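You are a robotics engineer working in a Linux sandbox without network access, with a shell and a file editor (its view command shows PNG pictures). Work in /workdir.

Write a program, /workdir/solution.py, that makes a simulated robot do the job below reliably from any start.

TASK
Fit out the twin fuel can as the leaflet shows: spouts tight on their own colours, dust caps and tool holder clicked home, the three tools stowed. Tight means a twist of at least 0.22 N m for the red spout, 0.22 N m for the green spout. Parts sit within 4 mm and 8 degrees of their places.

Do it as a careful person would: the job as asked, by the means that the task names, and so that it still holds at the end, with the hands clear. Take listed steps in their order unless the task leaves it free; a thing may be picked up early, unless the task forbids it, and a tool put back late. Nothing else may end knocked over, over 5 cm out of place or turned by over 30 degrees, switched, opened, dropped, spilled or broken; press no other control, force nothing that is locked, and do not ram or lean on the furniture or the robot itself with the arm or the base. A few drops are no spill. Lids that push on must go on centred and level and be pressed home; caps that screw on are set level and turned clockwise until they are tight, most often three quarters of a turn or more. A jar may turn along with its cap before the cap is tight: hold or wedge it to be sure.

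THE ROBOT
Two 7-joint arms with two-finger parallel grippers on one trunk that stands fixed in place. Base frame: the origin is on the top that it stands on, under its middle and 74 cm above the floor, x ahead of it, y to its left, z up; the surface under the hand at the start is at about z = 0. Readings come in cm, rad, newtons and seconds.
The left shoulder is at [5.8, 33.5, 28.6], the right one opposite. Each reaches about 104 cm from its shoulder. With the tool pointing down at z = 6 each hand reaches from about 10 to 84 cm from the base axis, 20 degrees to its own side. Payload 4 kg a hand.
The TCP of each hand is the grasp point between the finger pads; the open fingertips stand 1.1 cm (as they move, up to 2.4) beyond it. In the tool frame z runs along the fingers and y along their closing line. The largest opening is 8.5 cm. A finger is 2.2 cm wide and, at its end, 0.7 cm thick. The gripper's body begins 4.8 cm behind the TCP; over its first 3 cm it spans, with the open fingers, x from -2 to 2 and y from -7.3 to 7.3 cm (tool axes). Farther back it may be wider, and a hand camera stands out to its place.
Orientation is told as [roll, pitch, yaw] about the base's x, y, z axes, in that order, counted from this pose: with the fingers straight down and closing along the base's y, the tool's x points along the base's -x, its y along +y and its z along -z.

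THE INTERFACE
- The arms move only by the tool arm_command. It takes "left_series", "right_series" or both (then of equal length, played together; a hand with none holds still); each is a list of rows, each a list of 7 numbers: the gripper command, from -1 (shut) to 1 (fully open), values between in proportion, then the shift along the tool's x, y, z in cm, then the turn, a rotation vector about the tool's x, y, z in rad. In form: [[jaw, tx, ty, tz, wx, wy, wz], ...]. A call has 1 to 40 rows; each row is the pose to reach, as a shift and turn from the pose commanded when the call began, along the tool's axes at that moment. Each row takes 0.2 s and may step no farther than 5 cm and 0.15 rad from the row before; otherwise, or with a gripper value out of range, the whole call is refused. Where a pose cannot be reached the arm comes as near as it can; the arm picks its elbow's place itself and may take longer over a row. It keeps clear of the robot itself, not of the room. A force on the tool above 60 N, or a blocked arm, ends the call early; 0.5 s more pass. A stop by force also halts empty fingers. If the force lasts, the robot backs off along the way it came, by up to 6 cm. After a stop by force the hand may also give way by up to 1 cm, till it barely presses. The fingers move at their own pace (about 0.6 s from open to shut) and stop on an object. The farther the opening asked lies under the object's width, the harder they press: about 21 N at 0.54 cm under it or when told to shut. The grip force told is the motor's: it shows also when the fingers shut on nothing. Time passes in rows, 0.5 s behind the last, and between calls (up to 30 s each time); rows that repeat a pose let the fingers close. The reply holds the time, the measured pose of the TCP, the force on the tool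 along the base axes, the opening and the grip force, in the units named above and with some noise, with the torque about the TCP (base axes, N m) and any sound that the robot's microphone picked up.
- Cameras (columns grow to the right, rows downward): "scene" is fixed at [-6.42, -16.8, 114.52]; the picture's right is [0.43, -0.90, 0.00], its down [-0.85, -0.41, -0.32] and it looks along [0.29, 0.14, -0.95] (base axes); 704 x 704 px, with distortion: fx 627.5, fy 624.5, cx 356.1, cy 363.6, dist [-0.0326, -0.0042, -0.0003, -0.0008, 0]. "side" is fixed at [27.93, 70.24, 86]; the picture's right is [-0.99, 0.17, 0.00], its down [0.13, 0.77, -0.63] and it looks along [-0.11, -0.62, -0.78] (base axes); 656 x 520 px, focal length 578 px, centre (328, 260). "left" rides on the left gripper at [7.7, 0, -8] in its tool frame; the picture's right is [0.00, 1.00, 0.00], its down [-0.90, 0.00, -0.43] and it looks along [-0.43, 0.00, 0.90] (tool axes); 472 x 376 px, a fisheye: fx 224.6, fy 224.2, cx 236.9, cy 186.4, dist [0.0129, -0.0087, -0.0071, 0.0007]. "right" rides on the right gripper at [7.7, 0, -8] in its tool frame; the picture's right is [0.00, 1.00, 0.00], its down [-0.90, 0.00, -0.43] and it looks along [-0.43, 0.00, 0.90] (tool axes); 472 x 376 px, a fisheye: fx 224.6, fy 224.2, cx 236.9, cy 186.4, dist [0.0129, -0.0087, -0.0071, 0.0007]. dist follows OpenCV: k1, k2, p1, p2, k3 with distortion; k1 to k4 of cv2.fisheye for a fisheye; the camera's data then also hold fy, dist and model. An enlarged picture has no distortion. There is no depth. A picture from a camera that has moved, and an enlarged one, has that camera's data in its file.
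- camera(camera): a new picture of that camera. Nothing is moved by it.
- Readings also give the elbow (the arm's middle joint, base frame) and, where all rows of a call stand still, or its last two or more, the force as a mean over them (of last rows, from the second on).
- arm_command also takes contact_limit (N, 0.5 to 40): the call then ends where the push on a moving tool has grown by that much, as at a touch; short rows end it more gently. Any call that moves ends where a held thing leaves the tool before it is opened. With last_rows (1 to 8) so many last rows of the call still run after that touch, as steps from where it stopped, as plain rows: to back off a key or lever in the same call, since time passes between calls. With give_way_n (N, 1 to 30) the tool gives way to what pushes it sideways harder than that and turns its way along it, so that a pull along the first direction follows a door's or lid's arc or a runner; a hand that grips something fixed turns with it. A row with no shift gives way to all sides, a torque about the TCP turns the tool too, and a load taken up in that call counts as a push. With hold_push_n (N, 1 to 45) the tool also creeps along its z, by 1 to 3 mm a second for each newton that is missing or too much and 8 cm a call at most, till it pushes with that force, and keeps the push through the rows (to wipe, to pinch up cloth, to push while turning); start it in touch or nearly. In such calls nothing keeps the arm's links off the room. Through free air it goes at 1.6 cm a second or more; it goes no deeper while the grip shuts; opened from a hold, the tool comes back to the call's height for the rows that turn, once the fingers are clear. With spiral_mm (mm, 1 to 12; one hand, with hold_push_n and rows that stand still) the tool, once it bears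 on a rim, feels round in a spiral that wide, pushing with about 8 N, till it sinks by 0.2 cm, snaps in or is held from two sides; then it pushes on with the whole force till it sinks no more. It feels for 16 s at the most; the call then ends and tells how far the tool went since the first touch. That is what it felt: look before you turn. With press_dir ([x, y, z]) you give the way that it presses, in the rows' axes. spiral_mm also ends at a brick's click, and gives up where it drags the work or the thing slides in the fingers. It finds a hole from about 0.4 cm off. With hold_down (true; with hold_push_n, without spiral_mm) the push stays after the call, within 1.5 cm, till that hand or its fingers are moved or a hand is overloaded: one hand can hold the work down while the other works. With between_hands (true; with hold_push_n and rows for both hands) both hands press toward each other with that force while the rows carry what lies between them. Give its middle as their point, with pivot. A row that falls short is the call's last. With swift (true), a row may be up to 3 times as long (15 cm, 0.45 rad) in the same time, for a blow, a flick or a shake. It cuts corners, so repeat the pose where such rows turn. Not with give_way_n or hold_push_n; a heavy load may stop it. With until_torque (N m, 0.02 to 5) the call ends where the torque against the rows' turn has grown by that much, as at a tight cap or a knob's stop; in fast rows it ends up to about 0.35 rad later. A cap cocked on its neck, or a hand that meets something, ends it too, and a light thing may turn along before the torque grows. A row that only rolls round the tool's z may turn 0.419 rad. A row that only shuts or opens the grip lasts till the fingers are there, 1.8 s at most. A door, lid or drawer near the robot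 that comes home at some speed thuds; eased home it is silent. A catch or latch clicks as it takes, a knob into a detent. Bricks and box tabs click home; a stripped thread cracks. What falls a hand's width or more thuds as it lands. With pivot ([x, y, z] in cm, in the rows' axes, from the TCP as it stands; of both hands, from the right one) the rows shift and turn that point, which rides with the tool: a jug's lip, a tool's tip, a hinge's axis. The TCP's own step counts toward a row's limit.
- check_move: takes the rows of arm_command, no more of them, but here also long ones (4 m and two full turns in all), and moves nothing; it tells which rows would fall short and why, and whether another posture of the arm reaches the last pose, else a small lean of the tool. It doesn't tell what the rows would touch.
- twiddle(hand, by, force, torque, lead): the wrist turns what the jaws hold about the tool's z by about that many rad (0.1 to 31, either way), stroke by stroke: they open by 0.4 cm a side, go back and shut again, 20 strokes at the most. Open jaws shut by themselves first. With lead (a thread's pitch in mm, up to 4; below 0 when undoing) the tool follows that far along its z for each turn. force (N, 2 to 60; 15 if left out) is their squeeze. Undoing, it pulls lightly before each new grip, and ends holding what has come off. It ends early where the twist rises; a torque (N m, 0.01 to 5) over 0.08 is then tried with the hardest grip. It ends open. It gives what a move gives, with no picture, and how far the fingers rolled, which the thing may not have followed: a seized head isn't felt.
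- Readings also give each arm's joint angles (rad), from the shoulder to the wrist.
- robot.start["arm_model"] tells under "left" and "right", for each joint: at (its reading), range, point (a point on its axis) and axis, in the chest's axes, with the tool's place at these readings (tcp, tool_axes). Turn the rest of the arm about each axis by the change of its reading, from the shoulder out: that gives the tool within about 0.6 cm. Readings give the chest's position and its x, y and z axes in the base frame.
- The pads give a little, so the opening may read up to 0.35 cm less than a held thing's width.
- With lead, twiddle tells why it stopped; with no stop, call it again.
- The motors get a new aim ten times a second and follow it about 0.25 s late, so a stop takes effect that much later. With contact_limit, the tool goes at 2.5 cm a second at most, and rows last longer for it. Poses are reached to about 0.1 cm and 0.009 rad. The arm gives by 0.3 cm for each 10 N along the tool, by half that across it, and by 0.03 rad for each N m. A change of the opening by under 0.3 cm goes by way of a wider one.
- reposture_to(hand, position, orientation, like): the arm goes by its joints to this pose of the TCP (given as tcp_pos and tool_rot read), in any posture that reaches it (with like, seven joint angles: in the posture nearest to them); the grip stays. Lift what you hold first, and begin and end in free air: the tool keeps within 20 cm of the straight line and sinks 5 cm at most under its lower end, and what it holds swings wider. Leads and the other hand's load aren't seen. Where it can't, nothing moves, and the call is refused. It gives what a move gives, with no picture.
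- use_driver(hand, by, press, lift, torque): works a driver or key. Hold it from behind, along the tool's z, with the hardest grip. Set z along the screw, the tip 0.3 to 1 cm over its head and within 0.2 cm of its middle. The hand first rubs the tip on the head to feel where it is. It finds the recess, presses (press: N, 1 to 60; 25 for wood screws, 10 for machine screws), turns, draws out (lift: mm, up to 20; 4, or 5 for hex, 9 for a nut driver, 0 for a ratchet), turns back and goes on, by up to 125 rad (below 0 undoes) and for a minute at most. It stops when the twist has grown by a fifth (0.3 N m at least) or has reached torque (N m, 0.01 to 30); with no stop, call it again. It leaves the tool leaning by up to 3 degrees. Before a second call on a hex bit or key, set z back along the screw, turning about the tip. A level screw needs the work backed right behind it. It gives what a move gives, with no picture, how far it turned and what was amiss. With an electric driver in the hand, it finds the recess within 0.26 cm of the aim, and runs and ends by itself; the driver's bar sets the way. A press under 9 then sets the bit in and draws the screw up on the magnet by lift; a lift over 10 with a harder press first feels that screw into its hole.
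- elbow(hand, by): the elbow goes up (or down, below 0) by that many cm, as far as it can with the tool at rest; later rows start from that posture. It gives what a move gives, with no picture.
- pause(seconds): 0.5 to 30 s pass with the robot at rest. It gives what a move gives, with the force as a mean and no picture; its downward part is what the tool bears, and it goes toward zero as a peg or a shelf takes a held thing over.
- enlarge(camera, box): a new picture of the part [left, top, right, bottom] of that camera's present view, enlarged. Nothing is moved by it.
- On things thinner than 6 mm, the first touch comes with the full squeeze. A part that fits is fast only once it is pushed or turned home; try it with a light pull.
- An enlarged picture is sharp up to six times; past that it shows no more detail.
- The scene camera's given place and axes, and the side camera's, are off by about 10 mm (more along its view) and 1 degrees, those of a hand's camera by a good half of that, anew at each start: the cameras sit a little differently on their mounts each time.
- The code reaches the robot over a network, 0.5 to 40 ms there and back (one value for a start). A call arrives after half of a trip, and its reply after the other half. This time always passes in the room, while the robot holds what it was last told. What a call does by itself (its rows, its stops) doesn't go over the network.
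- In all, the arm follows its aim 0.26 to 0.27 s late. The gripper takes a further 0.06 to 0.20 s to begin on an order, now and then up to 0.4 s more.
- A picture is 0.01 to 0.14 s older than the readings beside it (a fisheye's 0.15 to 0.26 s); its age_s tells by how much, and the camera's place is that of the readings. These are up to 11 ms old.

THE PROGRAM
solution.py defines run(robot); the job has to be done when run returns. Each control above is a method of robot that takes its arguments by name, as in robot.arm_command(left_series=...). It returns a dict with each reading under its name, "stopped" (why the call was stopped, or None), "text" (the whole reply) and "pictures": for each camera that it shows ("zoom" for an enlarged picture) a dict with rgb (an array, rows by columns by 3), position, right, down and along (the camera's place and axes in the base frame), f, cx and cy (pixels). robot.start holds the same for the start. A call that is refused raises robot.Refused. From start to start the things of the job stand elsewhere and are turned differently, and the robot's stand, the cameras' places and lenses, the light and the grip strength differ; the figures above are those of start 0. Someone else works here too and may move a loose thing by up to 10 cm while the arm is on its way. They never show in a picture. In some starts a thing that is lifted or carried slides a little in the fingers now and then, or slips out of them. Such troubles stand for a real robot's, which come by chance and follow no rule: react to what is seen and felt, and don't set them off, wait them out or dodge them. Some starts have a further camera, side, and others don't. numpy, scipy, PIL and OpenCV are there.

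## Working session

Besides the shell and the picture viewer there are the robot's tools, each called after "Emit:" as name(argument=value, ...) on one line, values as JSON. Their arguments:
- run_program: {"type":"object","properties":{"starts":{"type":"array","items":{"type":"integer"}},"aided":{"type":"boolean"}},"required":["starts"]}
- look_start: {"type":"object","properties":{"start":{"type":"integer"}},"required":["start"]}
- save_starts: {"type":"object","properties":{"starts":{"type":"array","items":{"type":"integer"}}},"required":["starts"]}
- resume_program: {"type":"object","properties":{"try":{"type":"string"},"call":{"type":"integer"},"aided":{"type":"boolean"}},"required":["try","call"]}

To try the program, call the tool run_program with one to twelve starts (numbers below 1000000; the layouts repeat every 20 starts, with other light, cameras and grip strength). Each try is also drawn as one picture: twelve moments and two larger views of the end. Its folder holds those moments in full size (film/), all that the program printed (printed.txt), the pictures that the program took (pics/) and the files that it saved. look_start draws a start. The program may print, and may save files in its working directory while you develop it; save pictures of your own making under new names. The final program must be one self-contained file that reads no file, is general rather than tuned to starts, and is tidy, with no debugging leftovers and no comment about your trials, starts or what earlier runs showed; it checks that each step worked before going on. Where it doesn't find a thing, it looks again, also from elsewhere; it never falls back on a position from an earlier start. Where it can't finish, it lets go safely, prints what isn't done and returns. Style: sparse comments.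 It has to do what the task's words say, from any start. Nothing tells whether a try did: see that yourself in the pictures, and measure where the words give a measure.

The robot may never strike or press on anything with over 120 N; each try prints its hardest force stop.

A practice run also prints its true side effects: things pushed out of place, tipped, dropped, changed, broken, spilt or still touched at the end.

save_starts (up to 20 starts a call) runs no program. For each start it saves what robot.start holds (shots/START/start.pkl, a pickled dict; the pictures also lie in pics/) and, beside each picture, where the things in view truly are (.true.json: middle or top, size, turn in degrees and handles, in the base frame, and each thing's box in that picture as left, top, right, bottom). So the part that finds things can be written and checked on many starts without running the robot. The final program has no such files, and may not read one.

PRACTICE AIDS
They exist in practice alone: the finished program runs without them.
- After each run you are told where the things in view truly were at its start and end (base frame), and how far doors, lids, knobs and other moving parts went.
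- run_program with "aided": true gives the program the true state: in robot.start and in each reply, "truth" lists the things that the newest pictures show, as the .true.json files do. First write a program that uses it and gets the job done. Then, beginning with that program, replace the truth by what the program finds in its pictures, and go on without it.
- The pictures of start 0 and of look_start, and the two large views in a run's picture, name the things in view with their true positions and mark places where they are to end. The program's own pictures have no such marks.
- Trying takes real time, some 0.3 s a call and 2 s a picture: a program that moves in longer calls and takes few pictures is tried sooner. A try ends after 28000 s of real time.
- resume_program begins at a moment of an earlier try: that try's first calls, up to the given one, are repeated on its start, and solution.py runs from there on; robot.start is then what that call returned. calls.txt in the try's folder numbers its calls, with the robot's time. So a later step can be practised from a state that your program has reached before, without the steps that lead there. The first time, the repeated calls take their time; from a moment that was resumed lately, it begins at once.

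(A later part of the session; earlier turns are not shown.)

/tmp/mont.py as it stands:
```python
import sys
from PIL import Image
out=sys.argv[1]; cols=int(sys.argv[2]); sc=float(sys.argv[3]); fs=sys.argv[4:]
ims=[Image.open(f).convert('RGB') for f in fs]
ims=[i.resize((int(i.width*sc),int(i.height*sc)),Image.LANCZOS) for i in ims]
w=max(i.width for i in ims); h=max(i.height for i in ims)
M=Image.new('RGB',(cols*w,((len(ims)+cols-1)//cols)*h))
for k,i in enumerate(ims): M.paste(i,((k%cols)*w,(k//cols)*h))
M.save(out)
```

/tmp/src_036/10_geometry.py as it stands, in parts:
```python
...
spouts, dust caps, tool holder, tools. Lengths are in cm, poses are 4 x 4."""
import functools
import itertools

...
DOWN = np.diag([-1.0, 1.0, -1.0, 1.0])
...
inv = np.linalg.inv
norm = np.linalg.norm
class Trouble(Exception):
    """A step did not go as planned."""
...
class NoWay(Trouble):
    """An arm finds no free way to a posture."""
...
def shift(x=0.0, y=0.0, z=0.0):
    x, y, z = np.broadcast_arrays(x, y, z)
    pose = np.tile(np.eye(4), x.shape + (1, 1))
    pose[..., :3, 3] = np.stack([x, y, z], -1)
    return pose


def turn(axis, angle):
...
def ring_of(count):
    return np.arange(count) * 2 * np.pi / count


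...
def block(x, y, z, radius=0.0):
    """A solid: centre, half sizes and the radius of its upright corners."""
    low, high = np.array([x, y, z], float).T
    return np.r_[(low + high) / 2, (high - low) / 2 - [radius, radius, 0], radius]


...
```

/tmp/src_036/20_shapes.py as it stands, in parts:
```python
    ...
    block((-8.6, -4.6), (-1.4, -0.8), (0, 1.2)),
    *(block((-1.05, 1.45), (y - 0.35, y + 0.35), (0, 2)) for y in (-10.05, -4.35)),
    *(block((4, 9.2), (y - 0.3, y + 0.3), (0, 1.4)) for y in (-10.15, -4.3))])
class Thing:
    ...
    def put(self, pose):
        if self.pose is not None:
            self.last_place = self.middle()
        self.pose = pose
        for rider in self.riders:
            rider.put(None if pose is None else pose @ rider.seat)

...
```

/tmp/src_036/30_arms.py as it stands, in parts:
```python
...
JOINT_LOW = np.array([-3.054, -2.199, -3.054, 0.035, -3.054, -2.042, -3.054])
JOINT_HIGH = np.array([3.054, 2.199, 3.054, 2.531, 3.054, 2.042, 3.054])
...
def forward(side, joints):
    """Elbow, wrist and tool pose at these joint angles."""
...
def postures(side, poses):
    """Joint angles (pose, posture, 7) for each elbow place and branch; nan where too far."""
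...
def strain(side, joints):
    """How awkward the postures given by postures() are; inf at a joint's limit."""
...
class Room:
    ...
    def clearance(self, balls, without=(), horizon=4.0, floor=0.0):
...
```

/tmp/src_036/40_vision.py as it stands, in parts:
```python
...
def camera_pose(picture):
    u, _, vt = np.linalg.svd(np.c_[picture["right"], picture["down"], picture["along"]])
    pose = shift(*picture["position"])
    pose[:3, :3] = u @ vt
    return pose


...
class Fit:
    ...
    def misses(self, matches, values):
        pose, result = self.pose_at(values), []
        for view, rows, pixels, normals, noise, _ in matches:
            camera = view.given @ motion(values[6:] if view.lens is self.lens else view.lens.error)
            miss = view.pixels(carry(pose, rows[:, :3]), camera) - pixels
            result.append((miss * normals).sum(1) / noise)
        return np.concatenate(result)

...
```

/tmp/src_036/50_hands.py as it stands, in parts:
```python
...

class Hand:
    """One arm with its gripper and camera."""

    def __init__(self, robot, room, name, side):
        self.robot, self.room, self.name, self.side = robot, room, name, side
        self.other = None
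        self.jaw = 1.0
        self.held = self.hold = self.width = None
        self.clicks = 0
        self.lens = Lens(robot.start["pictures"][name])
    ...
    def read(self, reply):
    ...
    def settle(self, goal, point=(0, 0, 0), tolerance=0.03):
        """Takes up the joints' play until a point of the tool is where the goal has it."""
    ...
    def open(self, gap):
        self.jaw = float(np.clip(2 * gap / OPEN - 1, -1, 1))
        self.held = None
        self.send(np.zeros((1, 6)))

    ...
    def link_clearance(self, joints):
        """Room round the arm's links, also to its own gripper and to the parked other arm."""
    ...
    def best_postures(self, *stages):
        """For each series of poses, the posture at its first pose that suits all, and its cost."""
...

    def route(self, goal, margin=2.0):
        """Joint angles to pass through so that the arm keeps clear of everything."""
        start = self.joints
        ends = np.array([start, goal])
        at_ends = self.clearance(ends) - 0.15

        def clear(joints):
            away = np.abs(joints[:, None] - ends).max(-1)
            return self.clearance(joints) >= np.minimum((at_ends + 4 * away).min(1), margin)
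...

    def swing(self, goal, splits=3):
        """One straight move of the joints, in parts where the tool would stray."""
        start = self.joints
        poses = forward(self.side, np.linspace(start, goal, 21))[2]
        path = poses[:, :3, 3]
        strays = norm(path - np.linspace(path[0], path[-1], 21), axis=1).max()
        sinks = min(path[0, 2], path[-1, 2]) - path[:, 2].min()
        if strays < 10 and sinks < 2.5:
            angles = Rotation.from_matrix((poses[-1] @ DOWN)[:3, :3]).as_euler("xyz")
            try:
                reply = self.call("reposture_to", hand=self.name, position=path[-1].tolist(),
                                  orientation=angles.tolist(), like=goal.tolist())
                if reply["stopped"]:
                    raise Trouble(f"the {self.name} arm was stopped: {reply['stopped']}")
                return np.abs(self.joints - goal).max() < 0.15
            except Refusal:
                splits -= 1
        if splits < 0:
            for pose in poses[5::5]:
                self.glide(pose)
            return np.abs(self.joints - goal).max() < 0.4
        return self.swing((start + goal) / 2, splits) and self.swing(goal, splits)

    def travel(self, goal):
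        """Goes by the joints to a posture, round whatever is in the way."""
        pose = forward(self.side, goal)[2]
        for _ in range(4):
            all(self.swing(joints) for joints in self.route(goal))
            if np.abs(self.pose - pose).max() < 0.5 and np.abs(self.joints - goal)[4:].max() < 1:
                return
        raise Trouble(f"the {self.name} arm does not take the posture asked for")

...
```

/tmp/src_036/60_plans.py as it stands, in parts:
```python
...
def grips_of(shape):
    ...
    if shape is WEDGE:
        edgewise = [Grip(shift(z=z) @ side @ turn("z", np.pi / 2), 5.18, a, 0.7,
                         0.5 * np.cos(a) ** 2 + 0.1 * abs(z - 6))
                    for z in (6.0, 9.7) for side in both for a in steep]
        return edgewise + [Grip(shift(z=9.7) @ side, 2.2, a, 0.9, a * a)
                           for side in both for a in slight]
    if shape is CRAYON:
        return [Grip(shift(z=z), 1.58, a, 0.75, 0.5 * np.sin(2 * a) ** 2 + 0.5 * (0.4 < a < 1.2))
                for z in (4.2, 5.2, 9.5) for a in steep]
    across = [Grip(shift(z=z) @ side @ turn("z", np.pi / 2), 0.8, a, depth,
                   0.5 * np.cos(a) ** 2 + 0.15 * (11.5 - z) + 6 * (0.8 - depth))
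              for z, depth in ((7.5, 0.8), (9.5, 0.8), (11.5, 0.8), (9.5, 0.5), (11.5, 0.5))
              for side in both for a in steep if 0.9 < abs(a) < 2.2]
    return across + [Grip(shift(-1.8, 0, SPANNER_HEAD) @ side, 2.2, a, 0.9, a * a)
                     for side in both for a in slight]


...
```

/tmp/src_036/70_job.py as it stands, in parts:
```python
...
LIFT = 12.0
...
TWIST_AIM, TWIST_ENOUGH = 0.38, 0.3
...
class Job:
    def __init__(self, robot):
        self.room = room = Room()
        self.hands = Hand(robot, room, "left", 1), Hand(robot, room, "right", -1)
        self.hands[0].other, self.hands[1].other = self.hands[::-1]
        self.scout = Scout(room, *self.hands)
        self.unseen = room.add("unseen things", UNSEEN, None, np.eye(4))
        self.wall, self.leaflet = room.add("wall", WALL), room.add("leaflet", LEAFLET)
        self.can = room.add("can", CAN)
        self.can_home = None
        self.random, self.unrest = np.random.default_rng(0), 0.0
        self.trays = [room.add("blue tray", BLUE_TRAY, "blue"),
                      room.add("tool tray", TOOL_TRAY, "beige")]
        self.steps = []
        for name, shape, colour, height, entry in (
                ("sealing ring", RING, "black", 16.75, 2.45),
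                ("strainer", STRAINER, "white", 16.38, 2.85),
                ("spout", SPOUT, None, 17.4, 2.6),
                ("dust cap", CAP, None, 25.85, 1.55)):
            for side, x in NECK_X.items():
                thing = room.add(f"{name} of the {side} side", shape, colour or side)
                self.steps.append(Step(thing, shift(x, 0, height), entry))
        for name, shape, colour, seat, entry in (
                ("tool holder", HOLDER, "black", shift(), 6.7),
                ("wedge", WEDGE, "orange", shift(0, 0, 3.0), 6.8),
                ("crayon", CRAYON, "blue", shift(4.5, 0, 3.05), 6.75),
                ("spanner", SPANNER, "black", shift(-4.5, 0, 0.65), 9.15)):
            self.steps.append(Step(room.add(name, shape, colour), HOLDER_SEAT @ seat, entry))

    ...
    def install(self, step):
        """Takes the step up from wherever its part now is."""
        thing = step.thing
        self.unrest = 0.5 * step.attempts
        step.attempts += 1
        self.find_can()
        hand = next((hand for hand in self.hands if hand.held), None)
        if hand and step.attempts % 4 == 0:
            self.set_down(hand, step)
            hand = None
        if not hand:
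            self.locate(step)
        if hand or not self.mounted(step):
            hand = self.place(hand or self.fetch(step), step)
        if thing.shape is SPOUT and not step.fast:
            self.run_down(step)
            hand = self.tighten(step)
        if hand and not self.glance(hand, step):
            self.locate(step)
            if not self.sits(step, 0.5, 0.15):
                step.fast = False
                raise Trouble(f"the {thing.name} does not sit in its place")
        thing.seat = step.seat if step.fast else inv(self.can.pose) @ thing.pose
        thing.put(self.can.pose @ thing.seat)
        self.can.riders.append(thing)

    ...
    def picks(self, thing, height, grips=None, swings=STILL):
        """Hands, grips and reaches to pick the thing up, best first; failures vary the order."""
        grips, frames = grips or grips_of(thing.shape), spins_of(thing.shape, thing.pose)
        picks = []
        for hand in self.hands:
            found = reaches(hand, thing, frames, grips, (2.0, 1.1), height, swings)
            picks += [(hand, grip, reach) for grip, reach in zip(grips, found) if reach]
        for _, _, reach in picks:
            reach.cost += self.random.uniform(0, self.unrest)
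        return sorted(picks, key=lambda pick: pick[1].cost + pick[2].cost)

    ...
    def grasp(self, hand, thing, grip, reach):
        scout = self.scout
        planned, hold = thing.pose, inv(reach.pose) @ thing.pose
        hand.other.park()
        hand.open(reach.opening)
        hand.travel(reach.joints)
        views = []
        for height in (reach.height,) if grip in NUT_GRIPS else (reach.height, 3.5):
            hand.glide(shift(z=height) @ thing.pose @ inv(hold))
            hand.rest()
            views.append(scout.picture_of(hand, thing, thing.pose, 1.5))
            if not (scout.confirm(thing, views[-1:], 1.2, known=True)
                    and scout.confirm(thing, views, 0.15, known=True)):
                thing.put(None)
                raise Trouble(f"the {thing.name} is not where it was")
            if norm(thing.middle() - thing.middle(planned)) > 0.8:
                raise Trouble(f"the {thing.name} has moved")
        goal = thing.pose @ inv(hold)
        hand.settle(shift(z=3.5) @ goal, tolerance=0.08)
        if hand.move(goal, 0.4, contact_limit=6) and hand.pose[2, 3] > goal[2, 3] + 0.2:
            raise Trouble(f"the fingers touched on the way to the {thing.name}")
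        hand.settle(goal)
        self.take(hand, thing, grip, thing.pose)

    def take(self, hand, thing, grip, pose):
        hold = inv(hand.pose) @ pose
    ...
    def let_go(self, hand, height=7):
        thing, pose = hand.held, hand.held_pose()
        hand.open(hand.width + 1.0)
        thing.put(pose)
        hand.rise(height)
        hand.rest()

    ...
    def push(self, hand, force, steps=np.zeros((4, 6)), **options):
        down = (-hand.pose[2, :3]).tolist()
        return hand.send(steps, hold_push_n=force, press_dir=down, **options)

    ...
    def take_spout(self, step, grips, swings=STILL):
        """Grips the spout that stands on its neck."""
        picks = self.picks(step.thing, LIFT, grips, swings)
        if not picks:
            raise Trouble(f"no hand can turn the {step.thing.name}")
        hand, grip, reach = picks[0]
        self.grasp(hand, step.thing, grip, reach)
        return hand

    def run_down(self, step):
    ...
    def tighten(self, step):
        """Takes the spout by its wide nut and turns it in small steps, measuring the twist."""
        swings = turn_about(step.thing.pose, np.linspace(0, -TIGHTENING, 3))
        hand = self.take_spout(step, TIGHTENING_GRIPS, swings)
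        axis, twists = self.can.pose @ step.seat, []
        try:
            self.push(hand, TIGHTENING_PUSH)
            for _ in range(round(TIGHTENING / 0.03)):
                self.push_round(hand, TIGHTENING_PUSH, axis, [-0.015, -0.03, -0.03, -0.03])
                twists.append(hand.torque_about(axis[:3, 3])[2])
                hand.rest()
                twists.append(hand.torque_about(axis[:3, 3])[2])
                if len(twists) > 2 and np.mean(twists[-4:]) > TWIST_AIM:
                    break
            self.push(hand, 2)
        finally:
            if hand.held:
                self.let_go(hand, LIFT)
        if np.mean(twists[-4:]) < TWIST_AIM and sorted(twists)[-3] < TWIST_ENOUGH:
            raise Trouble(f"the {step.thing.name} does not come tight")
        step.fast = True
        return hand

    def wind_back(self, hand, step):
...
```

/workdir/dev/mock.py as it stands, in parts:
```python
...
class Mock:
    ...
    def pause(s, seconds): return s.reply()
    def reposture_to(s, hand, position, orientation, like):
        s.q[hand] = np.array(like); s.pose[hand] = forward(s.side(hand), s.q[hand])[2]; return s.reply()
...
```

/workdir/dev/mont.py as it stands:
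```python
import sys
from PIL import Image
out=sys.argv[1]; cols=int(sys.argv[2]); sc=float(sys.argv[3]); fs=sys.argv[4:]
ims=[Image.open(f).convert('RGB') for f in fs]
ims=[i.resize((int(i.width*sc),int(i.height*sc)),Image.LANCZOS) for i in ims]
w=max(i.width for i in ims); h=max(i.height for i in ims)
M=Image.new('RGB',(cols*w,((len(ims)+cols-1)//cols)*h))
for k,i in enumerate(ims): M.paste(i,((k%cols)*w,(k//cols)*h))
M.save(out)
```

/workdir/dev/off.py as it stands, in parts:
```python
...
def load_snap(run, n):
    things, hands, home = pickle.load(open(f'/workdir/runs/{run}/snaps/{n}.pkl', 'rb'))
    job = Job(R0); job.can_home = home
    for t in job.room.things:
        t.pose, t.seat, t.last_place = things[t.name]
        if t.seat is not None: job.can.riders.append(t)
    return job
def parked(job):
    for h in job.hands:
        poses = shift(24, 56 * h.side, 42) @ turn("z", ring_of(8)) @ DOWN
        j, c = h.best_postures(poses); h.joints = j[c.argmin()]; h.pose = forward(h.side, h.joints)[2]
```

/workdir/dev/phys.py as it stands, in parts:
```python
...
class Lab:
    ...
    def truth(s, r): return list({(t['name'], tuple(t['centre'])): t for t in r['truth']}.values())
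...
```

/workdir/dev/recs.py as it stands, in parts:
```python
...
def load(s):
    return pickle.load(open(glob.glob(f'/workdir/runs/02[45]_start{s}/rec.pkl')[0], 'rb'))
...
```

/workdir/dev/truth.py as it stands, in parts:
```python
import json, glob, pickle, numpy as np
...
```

```bash
cd /workdir && export OMP_NUM_THREADS=1 OPENBLAS_NUM_THREADS=1 && tail -32 runs/036_start138/calls.txt | tr '\n' ';'; ls runs/036_start138/pics | sort -n | tail -4; cat > /tmp/t138.py <<'E'
exec(open('/workdir/dev/off.py').read())
snaps = sorted(int(os.path.basename(f)[:-4]) for f in glob.glob('/workdir/runs/035_start118/snaps/*.pkl'))
job = load_snap('035_start118', snaps[-1]); parked(job)
can = job.can; can.put(shift(21.5, 1.0) @ turn('z', np.radians(-93)) @ shift(0, 1, 0))
sp = job.steps[-1]; sp.thing.put(can.pose @ sp.seat)
f = sorted(glob.glob('/workdir/runs/036_start138/pics/*_zoom.json'), key=lambda p: int(os.path.basename(p).split('_')[0]))[-1]
p = json.load(open(f)); h = job.hands[0]
print(f, p['position'])
# tool pose: the camera's place is fixed in the tool, its axes are those of the whole camera if not recentred
pose = camera_pose(p) @ inv(h.lens.nominal); print(pose)
J = postures(1, pose[None]); c = strain(1, J)[0]
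for q, k in zip(J[0], c):
    if np.isfinite(k):
        h.joints, h.pose = q, forward(1, q)[2]
        poses = shift(24, 56, 42) @ turn("z", ring_of(8)) @ DOWN
        joints, cost = h.best_postures(poses); t = time.time()
        try: r = len(h.route(joints[cost.argmin()]))
        except NoWay: r = 'NOWAY'
        print(q, '%.2f' % k, 'link %.1f clear %.1f' % (h.link_clearance(q[None])[0], h.clearance(q[None])[0]), 'goal', joints[cost.argmin()], r, '%.0fs' % (time.time() - t))
E
python /tmp/t138.py
```

```text
1019 1637.1 s arm_command;1020 1638.2 s arm_command;1021 1638.9 s arm_command;1022 1639.9 s arm_command;1023 1640.6 s arm_command;1024 1641.4 s arm_command;1025 1642.3 s arm_command;1026 1643.2 s arm_command;1027 1644.2 s arm_command;1028 1645.3 s arm_command;1029 1654.1 s arm_command;1030 1655.1 s arm_command;1031 1657.2 s arm_command;1032 1658.2 s pause;1033 1658.3 s enlarge;1034 1658.3 s enlarge;1035 1669.0 s reposture_to;1036 1674.0 s reposture_to;1037 1677.4 s reposture_to;1038 1678.5 s pause;1039 1678.5 s enlarge;1040 1681.0 s reposture_to;1041 1683.1 s reposture_to;1042 1684.1 s pause;1043 1684.1 s enlarge;1044 1697.8 s reposture_to;1045 1698.9 s pause;1046 1698.9 s enlarge;1047 1716.5 s reposture_to;1048 1719.0 s reposture_to;1049 1720.1 s pause;1050 1720.1 s enlarge;1105_zoom.json
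1105_zoom.png
1109_zoom.json
1109_zoom.png
/workdir/runs/036_start138/pics/1109_zoom.json [5.61, 20.08, 40.31]
[[ 0.82  0.41  0.39  2.34]
 [ 0.56 -0.71 -0.43 12.28]
 [ 0.1   0.57 -0.82 32.99]
 [ 0.    0.    0.    1.  ]]
[ 0.86  0.5  -2.32  2.19  0.74  1.82  2.39] 0.62 link -0.8 clear -0.8 goal [-2.45  0.2  -1.79  1.52  0.2   1.66  2.24] NOWAY 10s
[ 0.29  0.34 -2.56  2.2   0.71  1.59  2.69] 0.17 link 2.9 clear 2.9 goal [-2.45  0.2  -1.79  1.52  0.2   1.66  2.24] NOWAY 9s
[-1.71  0.54  2.53  2.23  0.29  1.13 -2.67] 0.65 link 3.1 clear 3.1 goal [-2.45  0.2  -1.79  1.52  0.2   1.66 -2.47] 2 1s
[-2.02  0.69  2.49  2.23  0.08  1.09 -2.32] 1.02 link 2.7 clear 2.7 goal [-2.45  0.2  -1.79  1.52  0.2   1.66 -2.47] 2 1s
[-2.27  0.85  2.52  2.23 -0.13  1.12 -1.98] 1.53 link 2.6 clear 2.6 goal [-2.45  0.2  -1.79  1.52  0.2   1.66 -2.47] 2 3s
[ 0.86  0.5  -2.32  2.19 -2.4  -1.82 -0.75] 0.92 link -0.8 clear -0.8 goal [-2.45  0.2  -1.79  1.52  0.2   1.66 -2.47] NOWAY 12s
[ 0.29  0.34 -2.56  2.2  -2.43 -1.59 -0.45] 0.41 link 2.9 clear 2.9 goal [-2.45  0.2  -1.79  1.52  0.2   1.66 -2.47] NOWAY 14s
[-1.28  0.39  2.7   2.22 -2.67 -1.23  0.16] 0.75 link 3.7 clear 3.2 goal [-2.45  0.2  -1.79  1.52  0.2   1.66 -2.47] 2 13s
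[-1.71  0.54  2.53  2.23 -2.85 -1.13  0.48] 1.41 link 3.1 clear 3.1 goal [-2.45  0.2  -1.79  1.52  0.2   1.66 -2.47] NOWAY 13s
[-2.36 -0.52  0.71  2.23  0.69  1.85  2.36] 1.10 link -1.1 clear -1.1 goal [-2.45  0.2  -1.79  1.52  0.2   1.66  2.24] 2 0s
[-2.84 -0.37  0.49  2.22  0.67  1.64  2.62] 0.94 link 2.1 clear 2.1 goal [-2.45  0.2  -1.79  1.52  0.2   1.66  2.24] 1 0s
[ 2.69 -0.3   0.    2.21  0.59  1.45  2.89] 1.18 link 4.0 clear 3.1 goal [ 0.88  0.21  2.13  1.57 -0.18  1.68  2.02] 2 2s
[ 1.37 -0.51 -0.73  2.19  0.27  1.14 -2.72] 0.95 link 3.1 clear 3.1 goal [-2.45  0.2  -1.79  1.52  0.2   1.66 -2.47] 2 13s
[ 1.04 -0.69 -0.75  2.19  0.03  1.09 -2.34] 1.24 link 2.7 clear 2.7 goal [-2.45  0.2  -1.79  1.52  0.2   1.66 -2.47] NOWAY 13s
[ 0.78 -0.86 -0.7   2.19 -0.2   1.13 -1.96] 1.76 link 2.6 clear 2.6 goal [-2.45  0.2  -1.79  1.52  0.2   1.66 -2.47] 2 7s
[-2.36 -0.52  0.71  2.23 -2.45 -1.85 -0.78] 1.40 link -1.1 clear -1.1 goal [-2.45  0.2  -1.79  1.52  0.2   1.66 -2.47] 2 4s
[-2.84 -0.37  0.49  2.22 -2.48 -1.64 -0.52] 1.24 link 2.1 clear 2.1 goal [-2.45  0.2  -1.79  1.52  0.2   1.66 -2.47] 2 5s
[ 2.69 -0.3   0.    2.21 -2.55 -1.45 -0.25] 0.82 link 4.0 clear 3.1 goal [-2.45  0.2  -1.79  1.52  0.2   1.66 -2.47] NOWAY 16s
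[ 1.87 -0.36 -0.53  2.19 -2.68 -1.27  0.07] 0.93 link 3.9 clear 3.1 goal [-2.45  0.2  -1.79  1.52  0.2   1.66 -2.47] NOWAY 14s
[ 1.37 -0.51 -0.73  2.19 -2.87 -1.14  0.43] 1.73 link 3.1 clear 3.1 goal [-2.45  0.2  -1.79  1.52  0.2   1.66 -2.47] NOWAY 13s
[ 0.78 -0.86 -0.7   2.19  2.94 -1.13  1.18] 2.97 link 2.6 clear 2.6 goal [-2.45  0.2  -1.79  1.52  0.2   1.66  2.24] NOWAY 10s
```

```bash
cd /workdir && grep -A1 "^--- 10\(28\|34\|43\)" /tmp/sweep1.txt | cut -c1-150; grep -n "install spout of the green" -A22 /tmp/mock/1028/log.txt | head -40 | cut -c1-170
```

```text
--- 1028
   can [58.4   9.48] -81 wall 75 [44.85 14.25] [34.31 15.22] [13.11 25.37] [27.42  7.41]
--
--- 1034
   can [48.78  0.88] 64 wall 70 [ 9.75 20.8 ] [59.93 -9.21] [24.33  5.88] [30.75 17.3 ]
--
--- 1043
   can [29.94  3.29] -143 wall 65 [54.48 -5.58] [44.89 27.15] [54.24 26.71] [12.5   4.74]
117: 273  273   26  install spout of the green side
118- 273  273   26   locate spout of the green side
119- 273  273   26   fetch spout of the green side
120- 273  273   30    choose left lean 0 w 2.5 open 4.5 cost 0.2
121- 282  282   30    take l [34.31 15.22  7.6 ] tilt 0 F[0. 0. 0.] T[0. 0. 0.] gap 2.5 q7 -0.82 held [34.31 15.22 -0.  ] tilt 0.0 grip None
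122- 286  286   30    lifted l [34.31 15.22 19.6 ] tilt 0 F[0. 0. 0.] T[0. 0. 0.] gap 2.5 q7 -0.82 held [34.31 15.22 12.  ] tilt 0.0
123- 286  286   30    feel [ 0.  -0.   7.6] l [34.31 15.22 19.6 ] tilt 0 F[0. 0. 0.] T[0. 0. 0.] gap 2.5 q7 -0.82 held [34.31 15.22 12.  ] tilt 0.0
124- 286  286   30   bring left spout of the green side .
125- 289  289   31    feel [-0.   0.   7.6] l [57.16  0.16 32.1 ] tilt 0 F[0. 0. 0.] T[0. 0. 0.] gap 2.5 q7 0.46 held [57.16  0.16 24.5 ] tilt 0.0
126- 291  291   31    feel [-0.   0.   7.6] l [57.16  0.16 28.8 ] tilt 0 F[0. 0. 0.] T[0. 0. 0.] gap 2.5 q7 0.46 held [57.16  0.16 21.2 ] tilt 0.0
127- 291  291   31   brought l [57.16  0.16 28.8 ] tilt 0 F[0. 0. 0.] T[0. 0. 0.] gap 2.5 q7 0.46 held [57.16  0.16 21.2 ] tilt 0.0
128- 301  301   31   ease_in -> . l [57.16  0.16 26.6 ] tilt 0 F[0. 0. 0.] T[0. 0. 0.] gap 2.5 q7 0.46 held [57.16  0.16 19.  ] tilt 0.0
129- 301  301   31   ease 0.00 0.00 0.00 0.00 0.00 0.00 0.00 0.00 0.00 0.00
130- 302  302   31   lower -> 1.03 l [57.16  0.16 26.03] tilt 0 F[0. 0. 0.] T[0. 0. 0.] gap 2.5 q7 0.46 held [57.16  0.16 18.43] tilt 0.0
131- 305  305   31   let_go left
132- 305  305   31   run_down spout of the green side
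133- 305  305   31    !! run_down no hand can turn the spout of the green side
134- 305  305   31   !! install no hand can turn the spout of the green side
135- 305  305   31  SNAP 305 spout of the green side
136: 305  305   31  install spout of the green side
137- 305  305   31   locate spout of the green side
138- 305  305   31    inspect can
139- 310  310   31    inspect spout of the green side
140- 315  315   32   sits True [0.  0.  0.3] rot [ 0.  0. -0.]
141- 315  315   32   run_down spout of the green side
142- 315  315   32    !! run_down no hand can turn the spout of the green side
143- 315  315   32   !! install no hand can turn the spout of the green side
144- 315  315   32  SNAP 315 spout of the green side
145: 315  315   32  install spout of the green side
146- 315  315   32   locate spout of the green side
147- 315  315   32    inspect can
148- 320  320   32    inspect spout of the green side
149- 325  325   33   sits True [0.  0.  0.3] rot [ 0.  0. -0.]
150- 325  325   33   run_down spout of the green side
151- 325  325   33    !! run_down no hand can turn the spout of the green side
152- 325  325   33   !! install no hand can turn the spout of the green side
153- 325  325   33  SNAP 325 spout of the green side
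154: 325  325   33  install spout of the green side
155- 325  325   33   locate spout of the green side
156- 325  325   33    inspect can
```

```bash
cd /workdir && python - <<'E'
import glob, os, json
calls=[l.split() for l in open('runs/036_start125/calls.txt')]
en=[(int(c[0]), float(c[1])) for c in calls if c[-1]=='enlarge']
files=sorted(glob.glob('runs/036_start125/pics/*_zoom.png'), key=lambda p:int(os.path.basename(p).split('_')[0]))
for (n,t),f in list(zip(en,files))[-52:]:
    p=json.load(open(f[:-3]+'json')); print(n,t,os.path.basename(f)[:-9],[round(x) for x in p['position']], end=' | ')
E
```

```text
852 1488.2 912 [32, -3, 19] | 853 1488.2 913 [32, -3, 19] | 856 1499.8 916 [36, -32, 23] | 859 1506.2 919 [22, -8, 23] | 866 1536.1 927 [44, -20, 21] | 869 1539.3 930 [44, -20, 13] | 885 1568.2 946 [36, -32, 23] | 888 1574.5 949 [22, -8, 23] | 895 1606.3 957 [26, -20, 24] | 898 1609.4 960 [26, -20, 15] | 913 1637.2 975 [36, -32, 23] | 916 1643.5 978 [22, -8, 23] | 923 1676.8 985 [43, -20, 21] | 926 1680.0 988 [43, -20, 13] | 944 1710.8 1007 [36, -32, 23] | 947 1717.1 1010 [22, -8, 23] | 954 1751.0 1017 [26, -20, 24] | 957 1754.0 1020 [26, -20, 15] | 971 1771.6 1034 [26, -20, 24] | 972 1771.6 1035 [26, -20, 24] | 978 1784.8 1043 [40, 11, 25] | 979 1784.8 1044 [40, 11, 25] | 980 1785.4 1045 [40, 11, 25] | 981 1785.5 1046 [40, 11, 25] | 984 1792.1 1049 [40, 11, 21] | 985 1792.2 1050 [40, 11, 21] | 986 1792.8 1051 [40, 11, 21] | 987 1792.9 1052 [40, 11, 21] | 1007 1823.3 1072 [40, 11, 20] | 1008 1823.3 1073 [40, 11, 20] | 1013 1842.5 1078 [33, -28, 24] | 1016 1850.8 1081 [40, 1, 24] | 1021 1864.3 1086 [39, -14, 21] | 1024 1867.7 1089 [39, -14, 12] | 1037 1884.5 1103 [39, -14, 21] | 1038 1884.6 1104 [39, -14, 21] | 1044 1901.4 1110 [36, -4, 46] | 1045 1901.4 1111 [30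, 27, 41] | 1046 1901.5 1112 [36, -4, 46] | 1061 1917.0 1127 [30, 20, 41] | 1062 1917.1 1128 [36, -6, 53] | 1063 1917.1 1129 [30, 20, 41] | 1071 1935.6 1137 [29, 4, 47] | 1072 1935.6 1138 [29, 4, 47] | 1073 1936.8 1139 [29, 4, 47] | 1074 1936.9 1140 [29, 4, 47] | 1077 1944.8 1143 [30, 4, 44] | 1078 1944.8 1144 [30, 4, 44] | 1079 1946.1 1145 [30, 4, 44] | 1080 1946.1 1146 [30, 4, 44] | 1101 1979.3 1168 [29, 4, 41] | 1102 1979.3 1169 [29, 4, 41] | 
```

```bash
cd /workdir && P=runs/036_start125/pics && python dev/mont.py /tmp/m.png 4 0.5 $P/916_zoom.png $P/927_zoom.png $P/930_zoom.png $P/946_zoom.png $P/957_zoom.png $P/960_zoom.png $P/985_zoom.png $P/988_zoom.png $P/1017_zoom.png $P/1020_zoom.png $P/1034_zoom.png $P/1043_zoom.png; sed -n 869,884p runs/036_start125/calls.txt | tr '\n' ';'; grep -h "take.*gap 1\.[0-9]" runs/035_*/log.txt | cut -c1-200 | head -20
```

```text
869 1539.3 s enlarge;870 1540.6 s arm_command;871 1541.4 s arm_command;872 1543.7 s arm_command;873 1544.5 s arm_command;874 1545.2 s arm_command;875 1546.1 s arm_command;876 1546.9 s arm_command;877 1547.6 s arm_command;878 1548.5 s arm_command;879 1549.5 s arm_command;880 1552.2 s arm_command;881 1557.3 s reposture_to;882 1562.3 s reposture_to;883 1567.2 s reposture_to;884 1568.2 s pause; 886 1401 3122    take l [ 24.3  -23.95   3.51] tilt 1 F[-0.04  0.63  0.15] T[ 0.04 -0.02  0.01] gap 1.55 q7 1.54 held [ 19.14 -24.19   1.75] tilt 89.0 grip 25.0
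 912 1439 3180    take r [44.05 -0.06 44.18] tilt 44 F[-0.6   0.03  0.03] T[-0.05  0.07 -0.01] gap 1.56 q7 -2.21 held [49.5   5.42 36.09] tilt 43.9 grip 24.7
 871 1377 3083    take l [ 29.34 -29.63   3.73] tilt 0 F[ 0.06  0.   -0.06] T[-0.01  0.03 -0.02] gap 1.52 q7 1.75 held [ 24.18 -29.66   2.  ] tilt 90.0 grip 26.9
 893 1413 3141    take r [44.06  0.1  43.93] tilt 44 F[ 0.07 -0.22  0.21] T[ 0.   -0.01  0.17] gap 1.56 q7 -0.67 held [49.6   5.63 35.97] tilt 44.6 grip 27.0
1077 1769 3695    take l [ 19.91 -30.44   3.67] tilt 15 F[-0.08  0.83  0.16] T[0.03 0.01 0.  ] gap 1.58 q7 -1.34 held [ 14.23 -30.65   2.1 ] tilt 90.5 grip 24.7
1095 1799 3755    take r [ 38.04 -12.05  40.18] tilt 43 F[ 0.43 -0.16  0.19] T[0.01 0.   0.  ] gap 1.54 q7 -1.57 held [38.05 -4.45 31.99] tilt 42.9 grip 24.4
 905 1478 3311    take r [ 29.75 -19.71   3.67] tilt 15 F[-0.03  0.72  0.28] T[ 0.04  0.02 -0.02] gap 1.59 q7 -0.90 held [ 24.1  -19.72   2.02] tilt 90.0 grip 36.1
 931 1516 3386    take l [37.91 12.06 40.12] tilt 43 F[-0.78  0.39 -0.16] T[0.07 0.15 0.07] gap 1.57 q7 -0.78 held [37.99  4.35 31.89] tilt 43.1 grip 35.4
 879 1405 3127    take l [ 24.24 -24.71   3.64] tilt 0 F[-0.01  0.59  0.03] T[ 0.03  0.   -0.02] gap 1.5 q7 1.61 held [ 19.07 -24.72   1.93] tilt 89.8 grip 43.7
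 903 1442 3189    take r [43.98 -0.13 44.2 ] tilt 44 F[0.29 0.35 0.39] T[ 0.02  0.05 -0.07] gap 1.54 q7 -0.65 held [49.46  5.33 36.07] tilt 43.9 grip 43.8
 891 1416 3265    take l [ 29.24 -29.73   3.73] tilt 0 F[-0.27  0.34  0.16] T[ 0.05 -0.01  0.03] gap 1.57 q7 -1.38 held [ 24.08 -29.72   2.08] tilt 89.9 grip 21.9
 917 1454 3339    take r [ 38.07 -11.99  40.19] tilt 43 F[-0.57 -0.13  0.  ] T[ 0.05 -0.04  0.1 ] gap 1.56 q7 -1.60 held [37.99 -4.42 31.97] tilt 42.7 grip 21.4
 874 1390 3168    take r [ 19.53 -35.9    3.21] tilt 45 F[-0.02 -0.13 -0.09] T[ 0.   -0.01  0.02] gap 1.56 q7 2.39 held [ 14.19 -35.91   1.94] tilt 89.8 grip 35.8
 897 1421 3224    take l [43.95 -0.06 43.93] tilt 46 F[0.13 0.03 0.32] T[-0.17 -0.11  0.  ] gap 1.57 q7 -1.03 held [49.04 -5.85 35.93] tilt 43.8 grip 35.4
 840 1357 3063    take l [ 29.31 -24.64   3.64] tilt 0 F[-0.15  0.11  0.22] T[0.   0.05 0.01] gap 1.51 q7 1.71 held [ 24.1  -24.65   1.97] tilt 89.9 grip 36.0
 867 1396 3130    take r [43.96  0.09 43.96] tilt 44 F[-0.54 -0.09 -0.21] T[-0.08 -0.02  0.01] gap 1.56 q7 -2.22 held [49.47  5.61 35.89] tilt 44.0 grip 35.7
 920 1448 3320    take l [ 19.64 -24.57   3.55] tilt 14 F[ 0.08  0.09 -0.01] T[-0.01 -0.03 -0.02] gap 1.51 q7 -1.32 held [ 14.05 -24.57   1.86] tilt 89.3 grip 38.5
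 946 1483 3392    take r [ 37.93 -11.99  40.01] tilt 43 F[-0.07 -0.12  0.11] T[-0.11  0.07 -0.1 ] gap 1.57 q7 -0.79 held [37.99 -4.37 31.81] tilt 43.0 grip 39.2
 928 1489 3308    take l [ 24.43 -24.59   3.67] tilt 0 F[ 0.24  0.07 -0.09] T[-0.02  0.   -0.04] gap 1.53 q7 1.62 held [ 19.23 -24.57   1.99] tilt 89.9 grip 41.1
 954 1527 3373    take r [43.99  0.15 43.8 ] tilt 45 F[-0.06  0.05  0.07] T[-0.03  0.01  0.02] gap 1.55 q7 -2.22 held [49.52  5.74 35.83] tilt 44.3 grip 41.0
```

View /tmp/m.png

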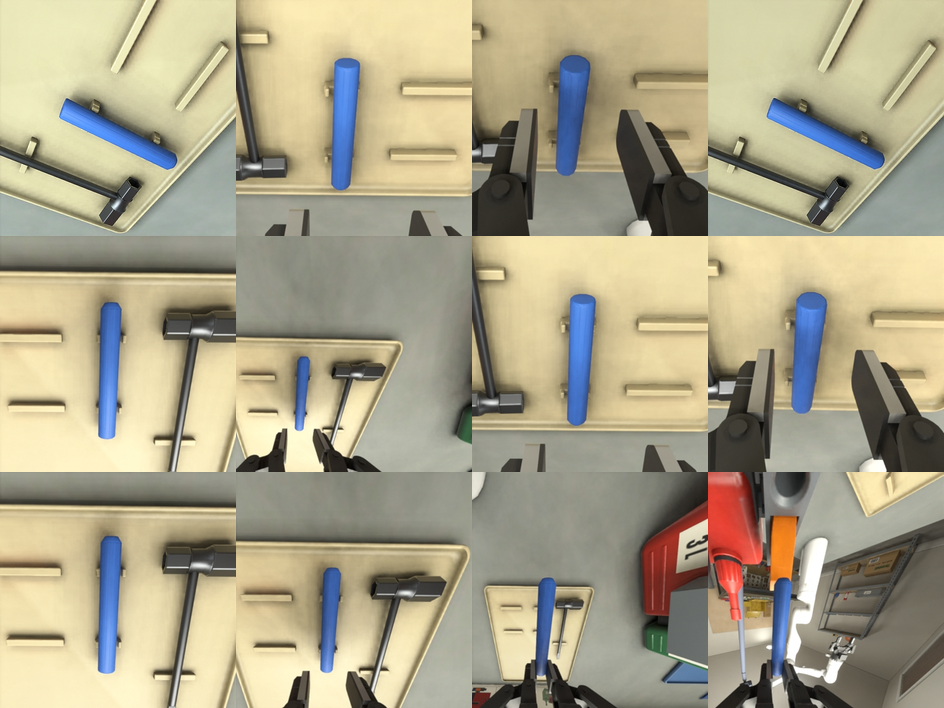

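```bash
cd /workdir && export OMP_NUM_THREADS=1 OPENBLAS_NUM_THREADS=1 && cat > /tmp/trays.py <<'E'
exec(open('/workdir/dev/off.py').read())
import truth
for run in sorted(glob.glob('/workdir/runs/03[15]_*')):
    run = os.path.basename(run); s = int(run.split('start')[1])
    n = min(int(os.path.basename(f)[:-4]) for f in glob.glob(f'/workdir/runs/{run}/snaps/*.pkl'))
    things = pickle.load(open(f'/workdir/runs/{run}/snaps/{n}.pkl', 'rb'))[0]
    T = {t['name']: t for t in truth.things(s % 20)}; out = []
    for a, b in (('blue tray', 'blue fittings tray'), ('tool tray', 'beige tool tray')):
        p = things[a][0]
        out.append('None' if p is None else '?' if b not in T else '%s %.1f' % (p[:2, 3] - T[b]['centre'][:2], np.degrees(np.arctan2(p[1, 0], p[0, 0])) - T[b]['yaw']))
    print(s, *out, sep='\t')
E
python /tmp/trays.py; python dev/mont.py /tmp/m.png 3 1.0 runs/035_start103/fits/148.jpg runs/035_start103/fits/149.jpg runs/035_start103/fits/155.jpg
```

```text
82	[0.04 0.05] 0.1	[0.08 0.18] -0.0
83	[0.04 0.07] 0.1	?
84	[-0.01 -0.12] -0.0	[-0.05 -0.03] 0.3
85	[-0.22  0.02] -0.0	[-0.03  0.29] 0.1
86	[0.04 0.01] 0.0	[0.09 0.22] -0.5
88	[-0.03  0.05] 0.0	[0.02 0.04] -0.1
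89	[-0.78  0.04] 0.1	[-0.01  0.09] -0.4
92	[-0.06  0.02] 0.0	[-0.02  0.26] 0.1
93	[ 0.01 -0.04] -0.1	[-0.03  0.01] -0.0
94	[ 0.02 -0.01] 0.0	[-0.63  0.28] 0.1
98	[-0.3  -0.05] 0.0	[-0.    0.08] 0.2
99	[ 0.07 -0.04] -0.1	[-0.    0.05] -0.4
100	[ 0.03 -0.12] -0.5	[ 0.06 -0.05] -0.2
101	[-0.04  0.1 ] 0.1	[0.08 0.16] -0.0
103	[-0.04 -0.  ] 0.0	?
105	[-0.23 -0.17] -0.1	[-0.   0.1] 0.1
107	[-0.03 -0.02] -0.1	[0.06 0.17] 0.1
110	[-0.01 -0.05] 0.0	[0.02 0.23] 0.1
111	?	[0.09 0.13] 0.3
113	[0.06 0.04] -0.2	[0.02 0.06] 0.0
115	[0.02 0.06] 0.2	?
116	[0.02 0.03] -0.3	[0.16 0.06] 0.0
117	[-0.14  0.09] -0.0	[-0.49  0.09] -0.6
118	[-0.24  0.  ] -0.1	[0.02 0.28] 0.4
```

View /tmp/m.png

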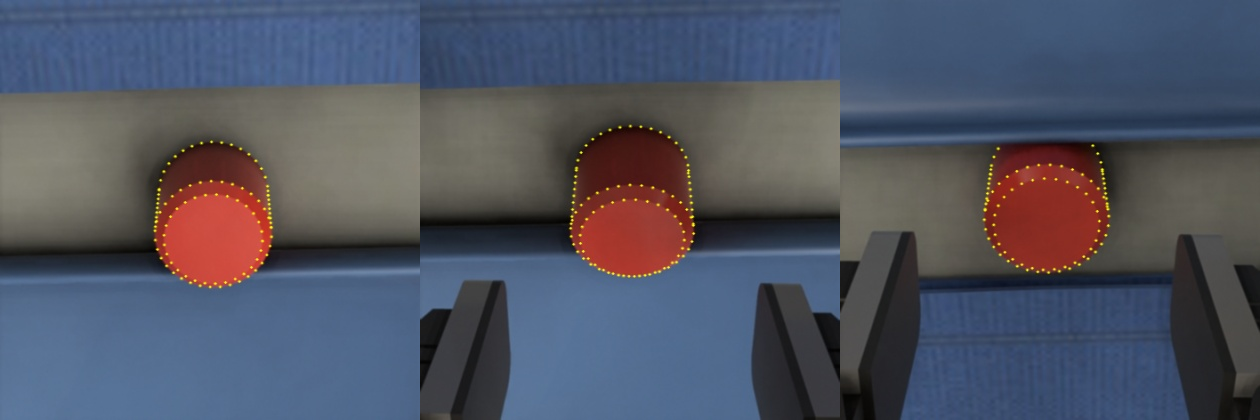

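```bash
cd /workdir && export OMP_NUM_THREADS=1 OPENBLAS_NUM_THREADS=1 && cat > /tmp/ed.py <<'E'
def edit(name, *pairs):
    p = '/workdir/src/' + name; s = open(p).read()
    for a, b in pairs:
        assert s.count(a) == 1, (name, a, s.count(a))
        s = s.replace(a, b)
    open(p, 'w').write(s)
E
python - <<'E'
exec(open('/tmp/ed.py').read())
s = open('/workdir/src/50_hands.py').read()
old = s[s.index('    def route(self, goal, margin=2.0):'):s.index('    def swing(self, goal')]
edit('50_hands.py', (old, ''),
('all(self.swing(joints) for joints in self.route(goal))', 'all(self.swing(joints) for joints in Route(self, goal).find())'),
('''class Hand:
''', '''def way_length(*path):
    return sum(norm((b - a) * [2, 2, 1.5, 1.5, 1, 1, 0.5], axis=-1) for a, b in zip(path, path[1:]))


def way_between(a, b):
    return np.linspace(a, b, int(np.abs(b - a).max() / 0.025) + 2)


class Route:
    """Joint angles to pass through so that an arm keeps clear of everything."""

    def __init__(self, hand, goal):
        self.hand, self.start, self.goal = hand, hand.joints, goal
        self.ends = np.array([self.start, goal])
        self.room_at_ends = hand.clearance(self.ends) - 0.15

    def find(self):
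        if self.joined(self.start, self.goal):
            return [self.goal]
        return self.detour() or self.shortened(self.explore())

    def clear(self, joints):
        away = np.abs(joints[:, None] - self.ends).max(-1)
        return self.hand.clearance(joints) >= np.minimum((self.room_at_ends + 4 * away).min(1), 2.0)

    def joined(self, a, b):
        joints = way_between(a, b)
        return self.clear(joints[::6]).all() and self.clear(joints).all()

    def scatter(self, spread, count):
        """Postures round the straight way."""
        random = self.hand.random
        shares = np.clip(random.uniform(-0.3, 1.3, (count, 1)), 0, 1)
        vias = self.start + shares * (self.goal - self.start) + random.normal(0, spread, (count, 7))
        return np.clip(vias, JOINT_LOW + 0.2, JOINT_HIGH - 0.2)

    def detour(self):
        """A way by one or two postures, if there is one."""
        start, goal = self.ends
        first, last = [], []
        for spread in (0.2, 0.3, 0.45, 0.6, 0.8, 1.0):
            vias = self.scatter(spread, 120)
            for via in sorted(vias[self.clear(vias)], key=lambda q: way_length(start, q, goal))[:40]:
                leaves, arrives = self.joined(start, via), self.joined(via, goal)
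                if leaves and arrives:
                    return [via, goal]
                first += [via] * bool(leaves)
                last += [via] * bool(arrives)
            pairs = itertools.product(first, last)
            for a, b in sorted(pairs, key=lambda pair: way_length(start, *pair, goal))[:40]:
                if self.joined(a, b):
                    return [a, b, goal]
        return None

    def explore(self):
        """Grows trees of free ways from both ends until they meet."""
        trees = [[self.start]], [[self.goal]]
        for number, aim in enumerate(self.scatter(1.0, 800)):
            growing, following = trees if number % 2 else trees[::-1]
            if self.extend(growing, aim, 40) and self.extend(following, growing[-1][-1], 400):
                if np.allclose(growing[-1][-1], following[-1][-1]):
                    return trees[0][-1] + trees[1][-1][-2::-1]
        raise NoWay(f"no free way for the {self.hand.name} arm")

    def extend(self, tree, aim, most):
        """Adds a branch toward the aim, as far as it is free; tells whether it did."""
        path = tree[way_length(np.array([path[-1] for path in tree]), aim).argmin()]
        steps, reached = way_between(path[-1], aim)[1:most], None
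        for part in np.array_split(steps, len(steps) // 20 + 1):
            if not self.clear(part).all():
                break
            reached = part[-1]
        if reached is not None:
            tree.append(path + [reached])
        return reached is not None

    def shortened(self, path):
        if len(path) < 2:
            return []
        skip = next((n for n in range(len(path) - 1, 1, -1) if self.joined(path[0], path[n])), 1)
        return [path[skip], *self.shortened(path[skip:])]


class Hand:
'''))
edit('20_shapes.py', ('block((-1.05, 1.45), (y - 0.35, y + 0.35), (0, 2))', 'block((-1.05, 1.45), (y - 0.6, y + 0.6), (0, 2))'))
edit('60_plans.py', ('for z in (4.2, 5.2, 9.5) for a in steep]', 'for z in (4.2, 5.2, 9.5, 9.9) for a in steep]'))
edit('10_geometry.py', ('import functools\n', 'import collections\nimport functools\n'))
edit('70_job.py',
('''        self.random, self.unrest = np.random.default_rng(0), 0.0
''', '''        self.random, self.unrest = np.random.default_rng(0), 0.0
        self.misses = collections.Counter()
'''),
('''        for _, _, reach in picks:
            reach.cost += self.random.uniform(0, self.unrest)
''', '''        for _, grip, reach in picks:
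            reach.cost += self.misses[thing, grip] + self.random.uniform(0, self.unrest)
'''),
('''        hand.settle(shift(z=3.5) @ goal, tolerance=0.08)
''', '''        self.misses[thing, grip] += 1
        hand.settle(shift(z=3.5) @ goal, tolerance=0.08)
'''),
('''        self.take(hand, thing, grip, thing.pose)
''', '''        self.take(hand, thing, grip, thing.pose)
        self.misses[thing, grip] -= 1
'''),
('''        picks = self.picks(step.thing, LIFT, grips, swings)
        if not picks:
            raise Trouble(f"no hand can turn the {step.thing.name}")
        hand, grip, reach = picks[0]
        self.grasp(hand, step.thing, grip, reach)
        return hand
''', '''        thing = step.thing
        picks = self.picks(thing, LIFT, grips, swings) or self.picks(thing, 6.0, grips, swings)
        if not picks:
            raise Trouble(f"no hand can turn the {thing.name}")
        hand, grip, reach = picks[0]
        self.grasp(hand, thing, grip, reach)
        return hand
'''),
('''            self.push(hand, 2)
        finally:
            if hand.held:
                self.let_go(hand, LIFT)
        if np.mean(twists[-4:]) < TWIST_AIM and sorted(twists)[-3] < TWIST_ENOUGH:
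            raise Trouble(f"the {step.thing.name} does not come tight")
        step.fast = True
        return hand
''', '''            self.push(hand, 2)
            step.fast = np.mean(twists[-4:]) > TWIST_AIM or sorted(twists)[-3] > TWIST_ENOUGH
        finally:
            if hand.held:
                self.let_go(hand, LIFT)
        if not step.fast:
            raise Trouble(f"the {step.thing.name} does not come tight")
        return hand
'''),
)
E
sed -i 's/try: r = len(h.route(joints\[cost.argmin()\]))/try: R = Route(h, joints[cost.argmin()]); r = R.shortened(R.explore()); r = (len(r), round(way_length(q, *r), 1), round(way_length(q, r[-1]), 1))/' /tmp/t138.py; python /tmp/t138.py | tail -21 | cut -c1-170
```

```text
[ 0.86  0.5  -2.32  2.19  0.74  1.82  2.39] 0.62 link -0.8 clear -0.8 goal [-2.45  0.2  -1.79  1.52  0.2   1.66  2.24] (4, np.float64(9.0), np.float64(6.8)) 1s
[ 0.29  0.34 -2.56  2.2   0.71  1.59  2.69] 0.17 link 2.9 clear 2.9 goal [-2.45  0.2  -1.79  1.52  0.2   1.66  2.24] (3, np.float64(9.6), np.float64(5.7)) 3s
[-1.71  0.54  2.53  2.23  0.29  1.13 -2.67] 0.65 link 3.1 clear 3.1 goal [-2.45  0.2  -1.79  1.52  0.2   1.66 -2.47] (2, np.float64(8.6), np.float64(6.8)) 1s
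[-2.02  0.69  2.49  2.23  0.08  1.09 -2.32] 1.02 link 2.7 clear 2.7 goal [-2.45  0.2  -1.79  1.52  0.2   1.66 -2.47] (3, np.float64(8.6), np.float64(6.7)) 0s
[-2.27  0.85  2.52  2.23 -0.13  1.12 -1.98] 1.53 link 2.6 clear 2.6 goal [-2.45  0.2  -1.79  1.52  0.2   1.66 -2.47] (2, np.float64(8.7), np.float64(6.7)) 1s
[ 0.86  0.5  -2.32  2.19 -2.4  -1.82 -0.75] 0.92 link -0.8 clear -0.8 goal [-2.45  0.2  -1.79  1.52  0.2   1.66 -2.47] (3, np.float64(10.3), np.float64(8.1)) 3s
[ 0.29  0.34 -2.56  2.2  -2.43 -1.59 -0.45] 0.41 link 2.9 clear 2.9 goal [-2.45  0.2  -1.79  1.52  0.2   1.66 -2.47] (4, np.float64(10.0), np.float64(7.1)) 8s
[-1.28  0.39  2.7   2.22 -2.67 -1.23  0.16] 0.75 link 3.7 clear 3.2 goal [-2.45  0.2  -1.79  1.52  0.2   1.66 -2.47] (2, np.float64(12.1), np.float64(8.4)) 6s
[-1.71  0.54  2.53  2.23 -2.85 -1.13  0.48] 1.41 link 3.1 clear 3.1 goal [-2.45  0.2  -1.79  1.52  0.2   1.66 -2.47] (5, np.float64(12.8), np.float64(8.1)) 5s
[-2.36 -0.52  0.71  2.23  0.69  1.85  2.36] 1.10 link -1.1 clear -1.1 goal [-2.45  0.2  -1.79  1.52  0.2   1.66  2.24] (2, np.float64(5.9), np.float64(4.2)) 0s
[-2.84 -0.37  0.49  2.22  0.67  1.64  2.62] 0.94 link 2.1 clear 2.1 goal [-2.45  0.2  -1.79  1.52  0.2   1.66  2.24] (1, np.float64(3.9), np.float64(3.9)) 0s
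[ 2.69 -0.3   0.    2.21  0.59  1.45  2.89] 1.18 link 4.0 clear 3.1 goal [ 0.88  0.21  2.13  1.57 -0.18  1.68  2.02] (3, np.float64(7.5), np.float64(5.1)) 1s
[ 1.37 -0.51 -0.73  2.19  0.27  1.14 -2.72] 0.95 link 3.1 clear 3.1 goal [-2.45  0.2  -1.79  1.52  0.2   1.66 -2.47] (3, np.float64(13.1), np.float64(8.0)) 1s
[ 1.04 -0.69 -0.75  2.19  0.03  1.09 -2.34] 1.24 link 2.7 clear 2.7 goal [-2.45  0.2  -1.79  1.52  0.2   1.66 -2.47] (4, np.float64(10.1), np.float64(7.5)) 0s
[ 0.78 -0.86 -0.7   2.19 -0.2   1.13 -1.96] 1.76 link 2.6 clear 2.6 goal [-2.45  0.2  -1.79  1.52  0.2   1.66 -2.47] (3, np.float64(12.1), np.float64(7.1)) 2s
[-2.36 -0.52  0.71  2.23 -2.45 -1.85 -0.78] 1.40 link -1.1 clear -1.1 goal [-2.45  0.2  -1.79  1.52  0.2   1.66 -2.47] (2, np.float64(7.4), np.float64(6.1)) 2s
[-2.84 -0.37  0.49  2.22 -2.48 -1.64 -0.52] 1.24 link 2.1 clear 2.1 goal [-2.45  0.2  -1.79  1.52  0.2   1.66 -2.47] (3, np.float64(8.7), np.float64(5.8)) 1s
[ 2.69 -0.3   0.    2.21 -2.55 -1.45 -0.25] 0.82 link 4.0 clear 3.1 goal [-2.45  0.2  -1.79  1.52  0.2   1.66 -2.47] (4, np.float64(13.8), np.float64(11.5)) 1s
[ 1.87 -0.36 -0.53  2.19 -2.68 -1.27  0.07] 0.93 link 3.9 clear 3.1 goal [-2.45  0.2  -1.79  1.52  0.2   1.66 -2.47] (4, np.float64(12.7), np.float64(9.9)) 0s
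[ 1.37 -0.51 -0.73  2.19 -2.87 -1.14  0.43] 1.73 link 3.1 clear 3.1 goal [-2.45  0.2  -1.79  1.52  0.2   1.66 -2.47] (3, np.float64(12.8), np.float64(9.1)) 4s
[ 0.78 -0.86 -0.7   2.19  2.94 -1.13  1.18] 2.97 link 2.6 clear 2.6 goal [-2.45  0.2  -1.79  1.52  0.2   1.66  2.24] (3, np.float64(12.1), np.float64(8.1)) 2s
```

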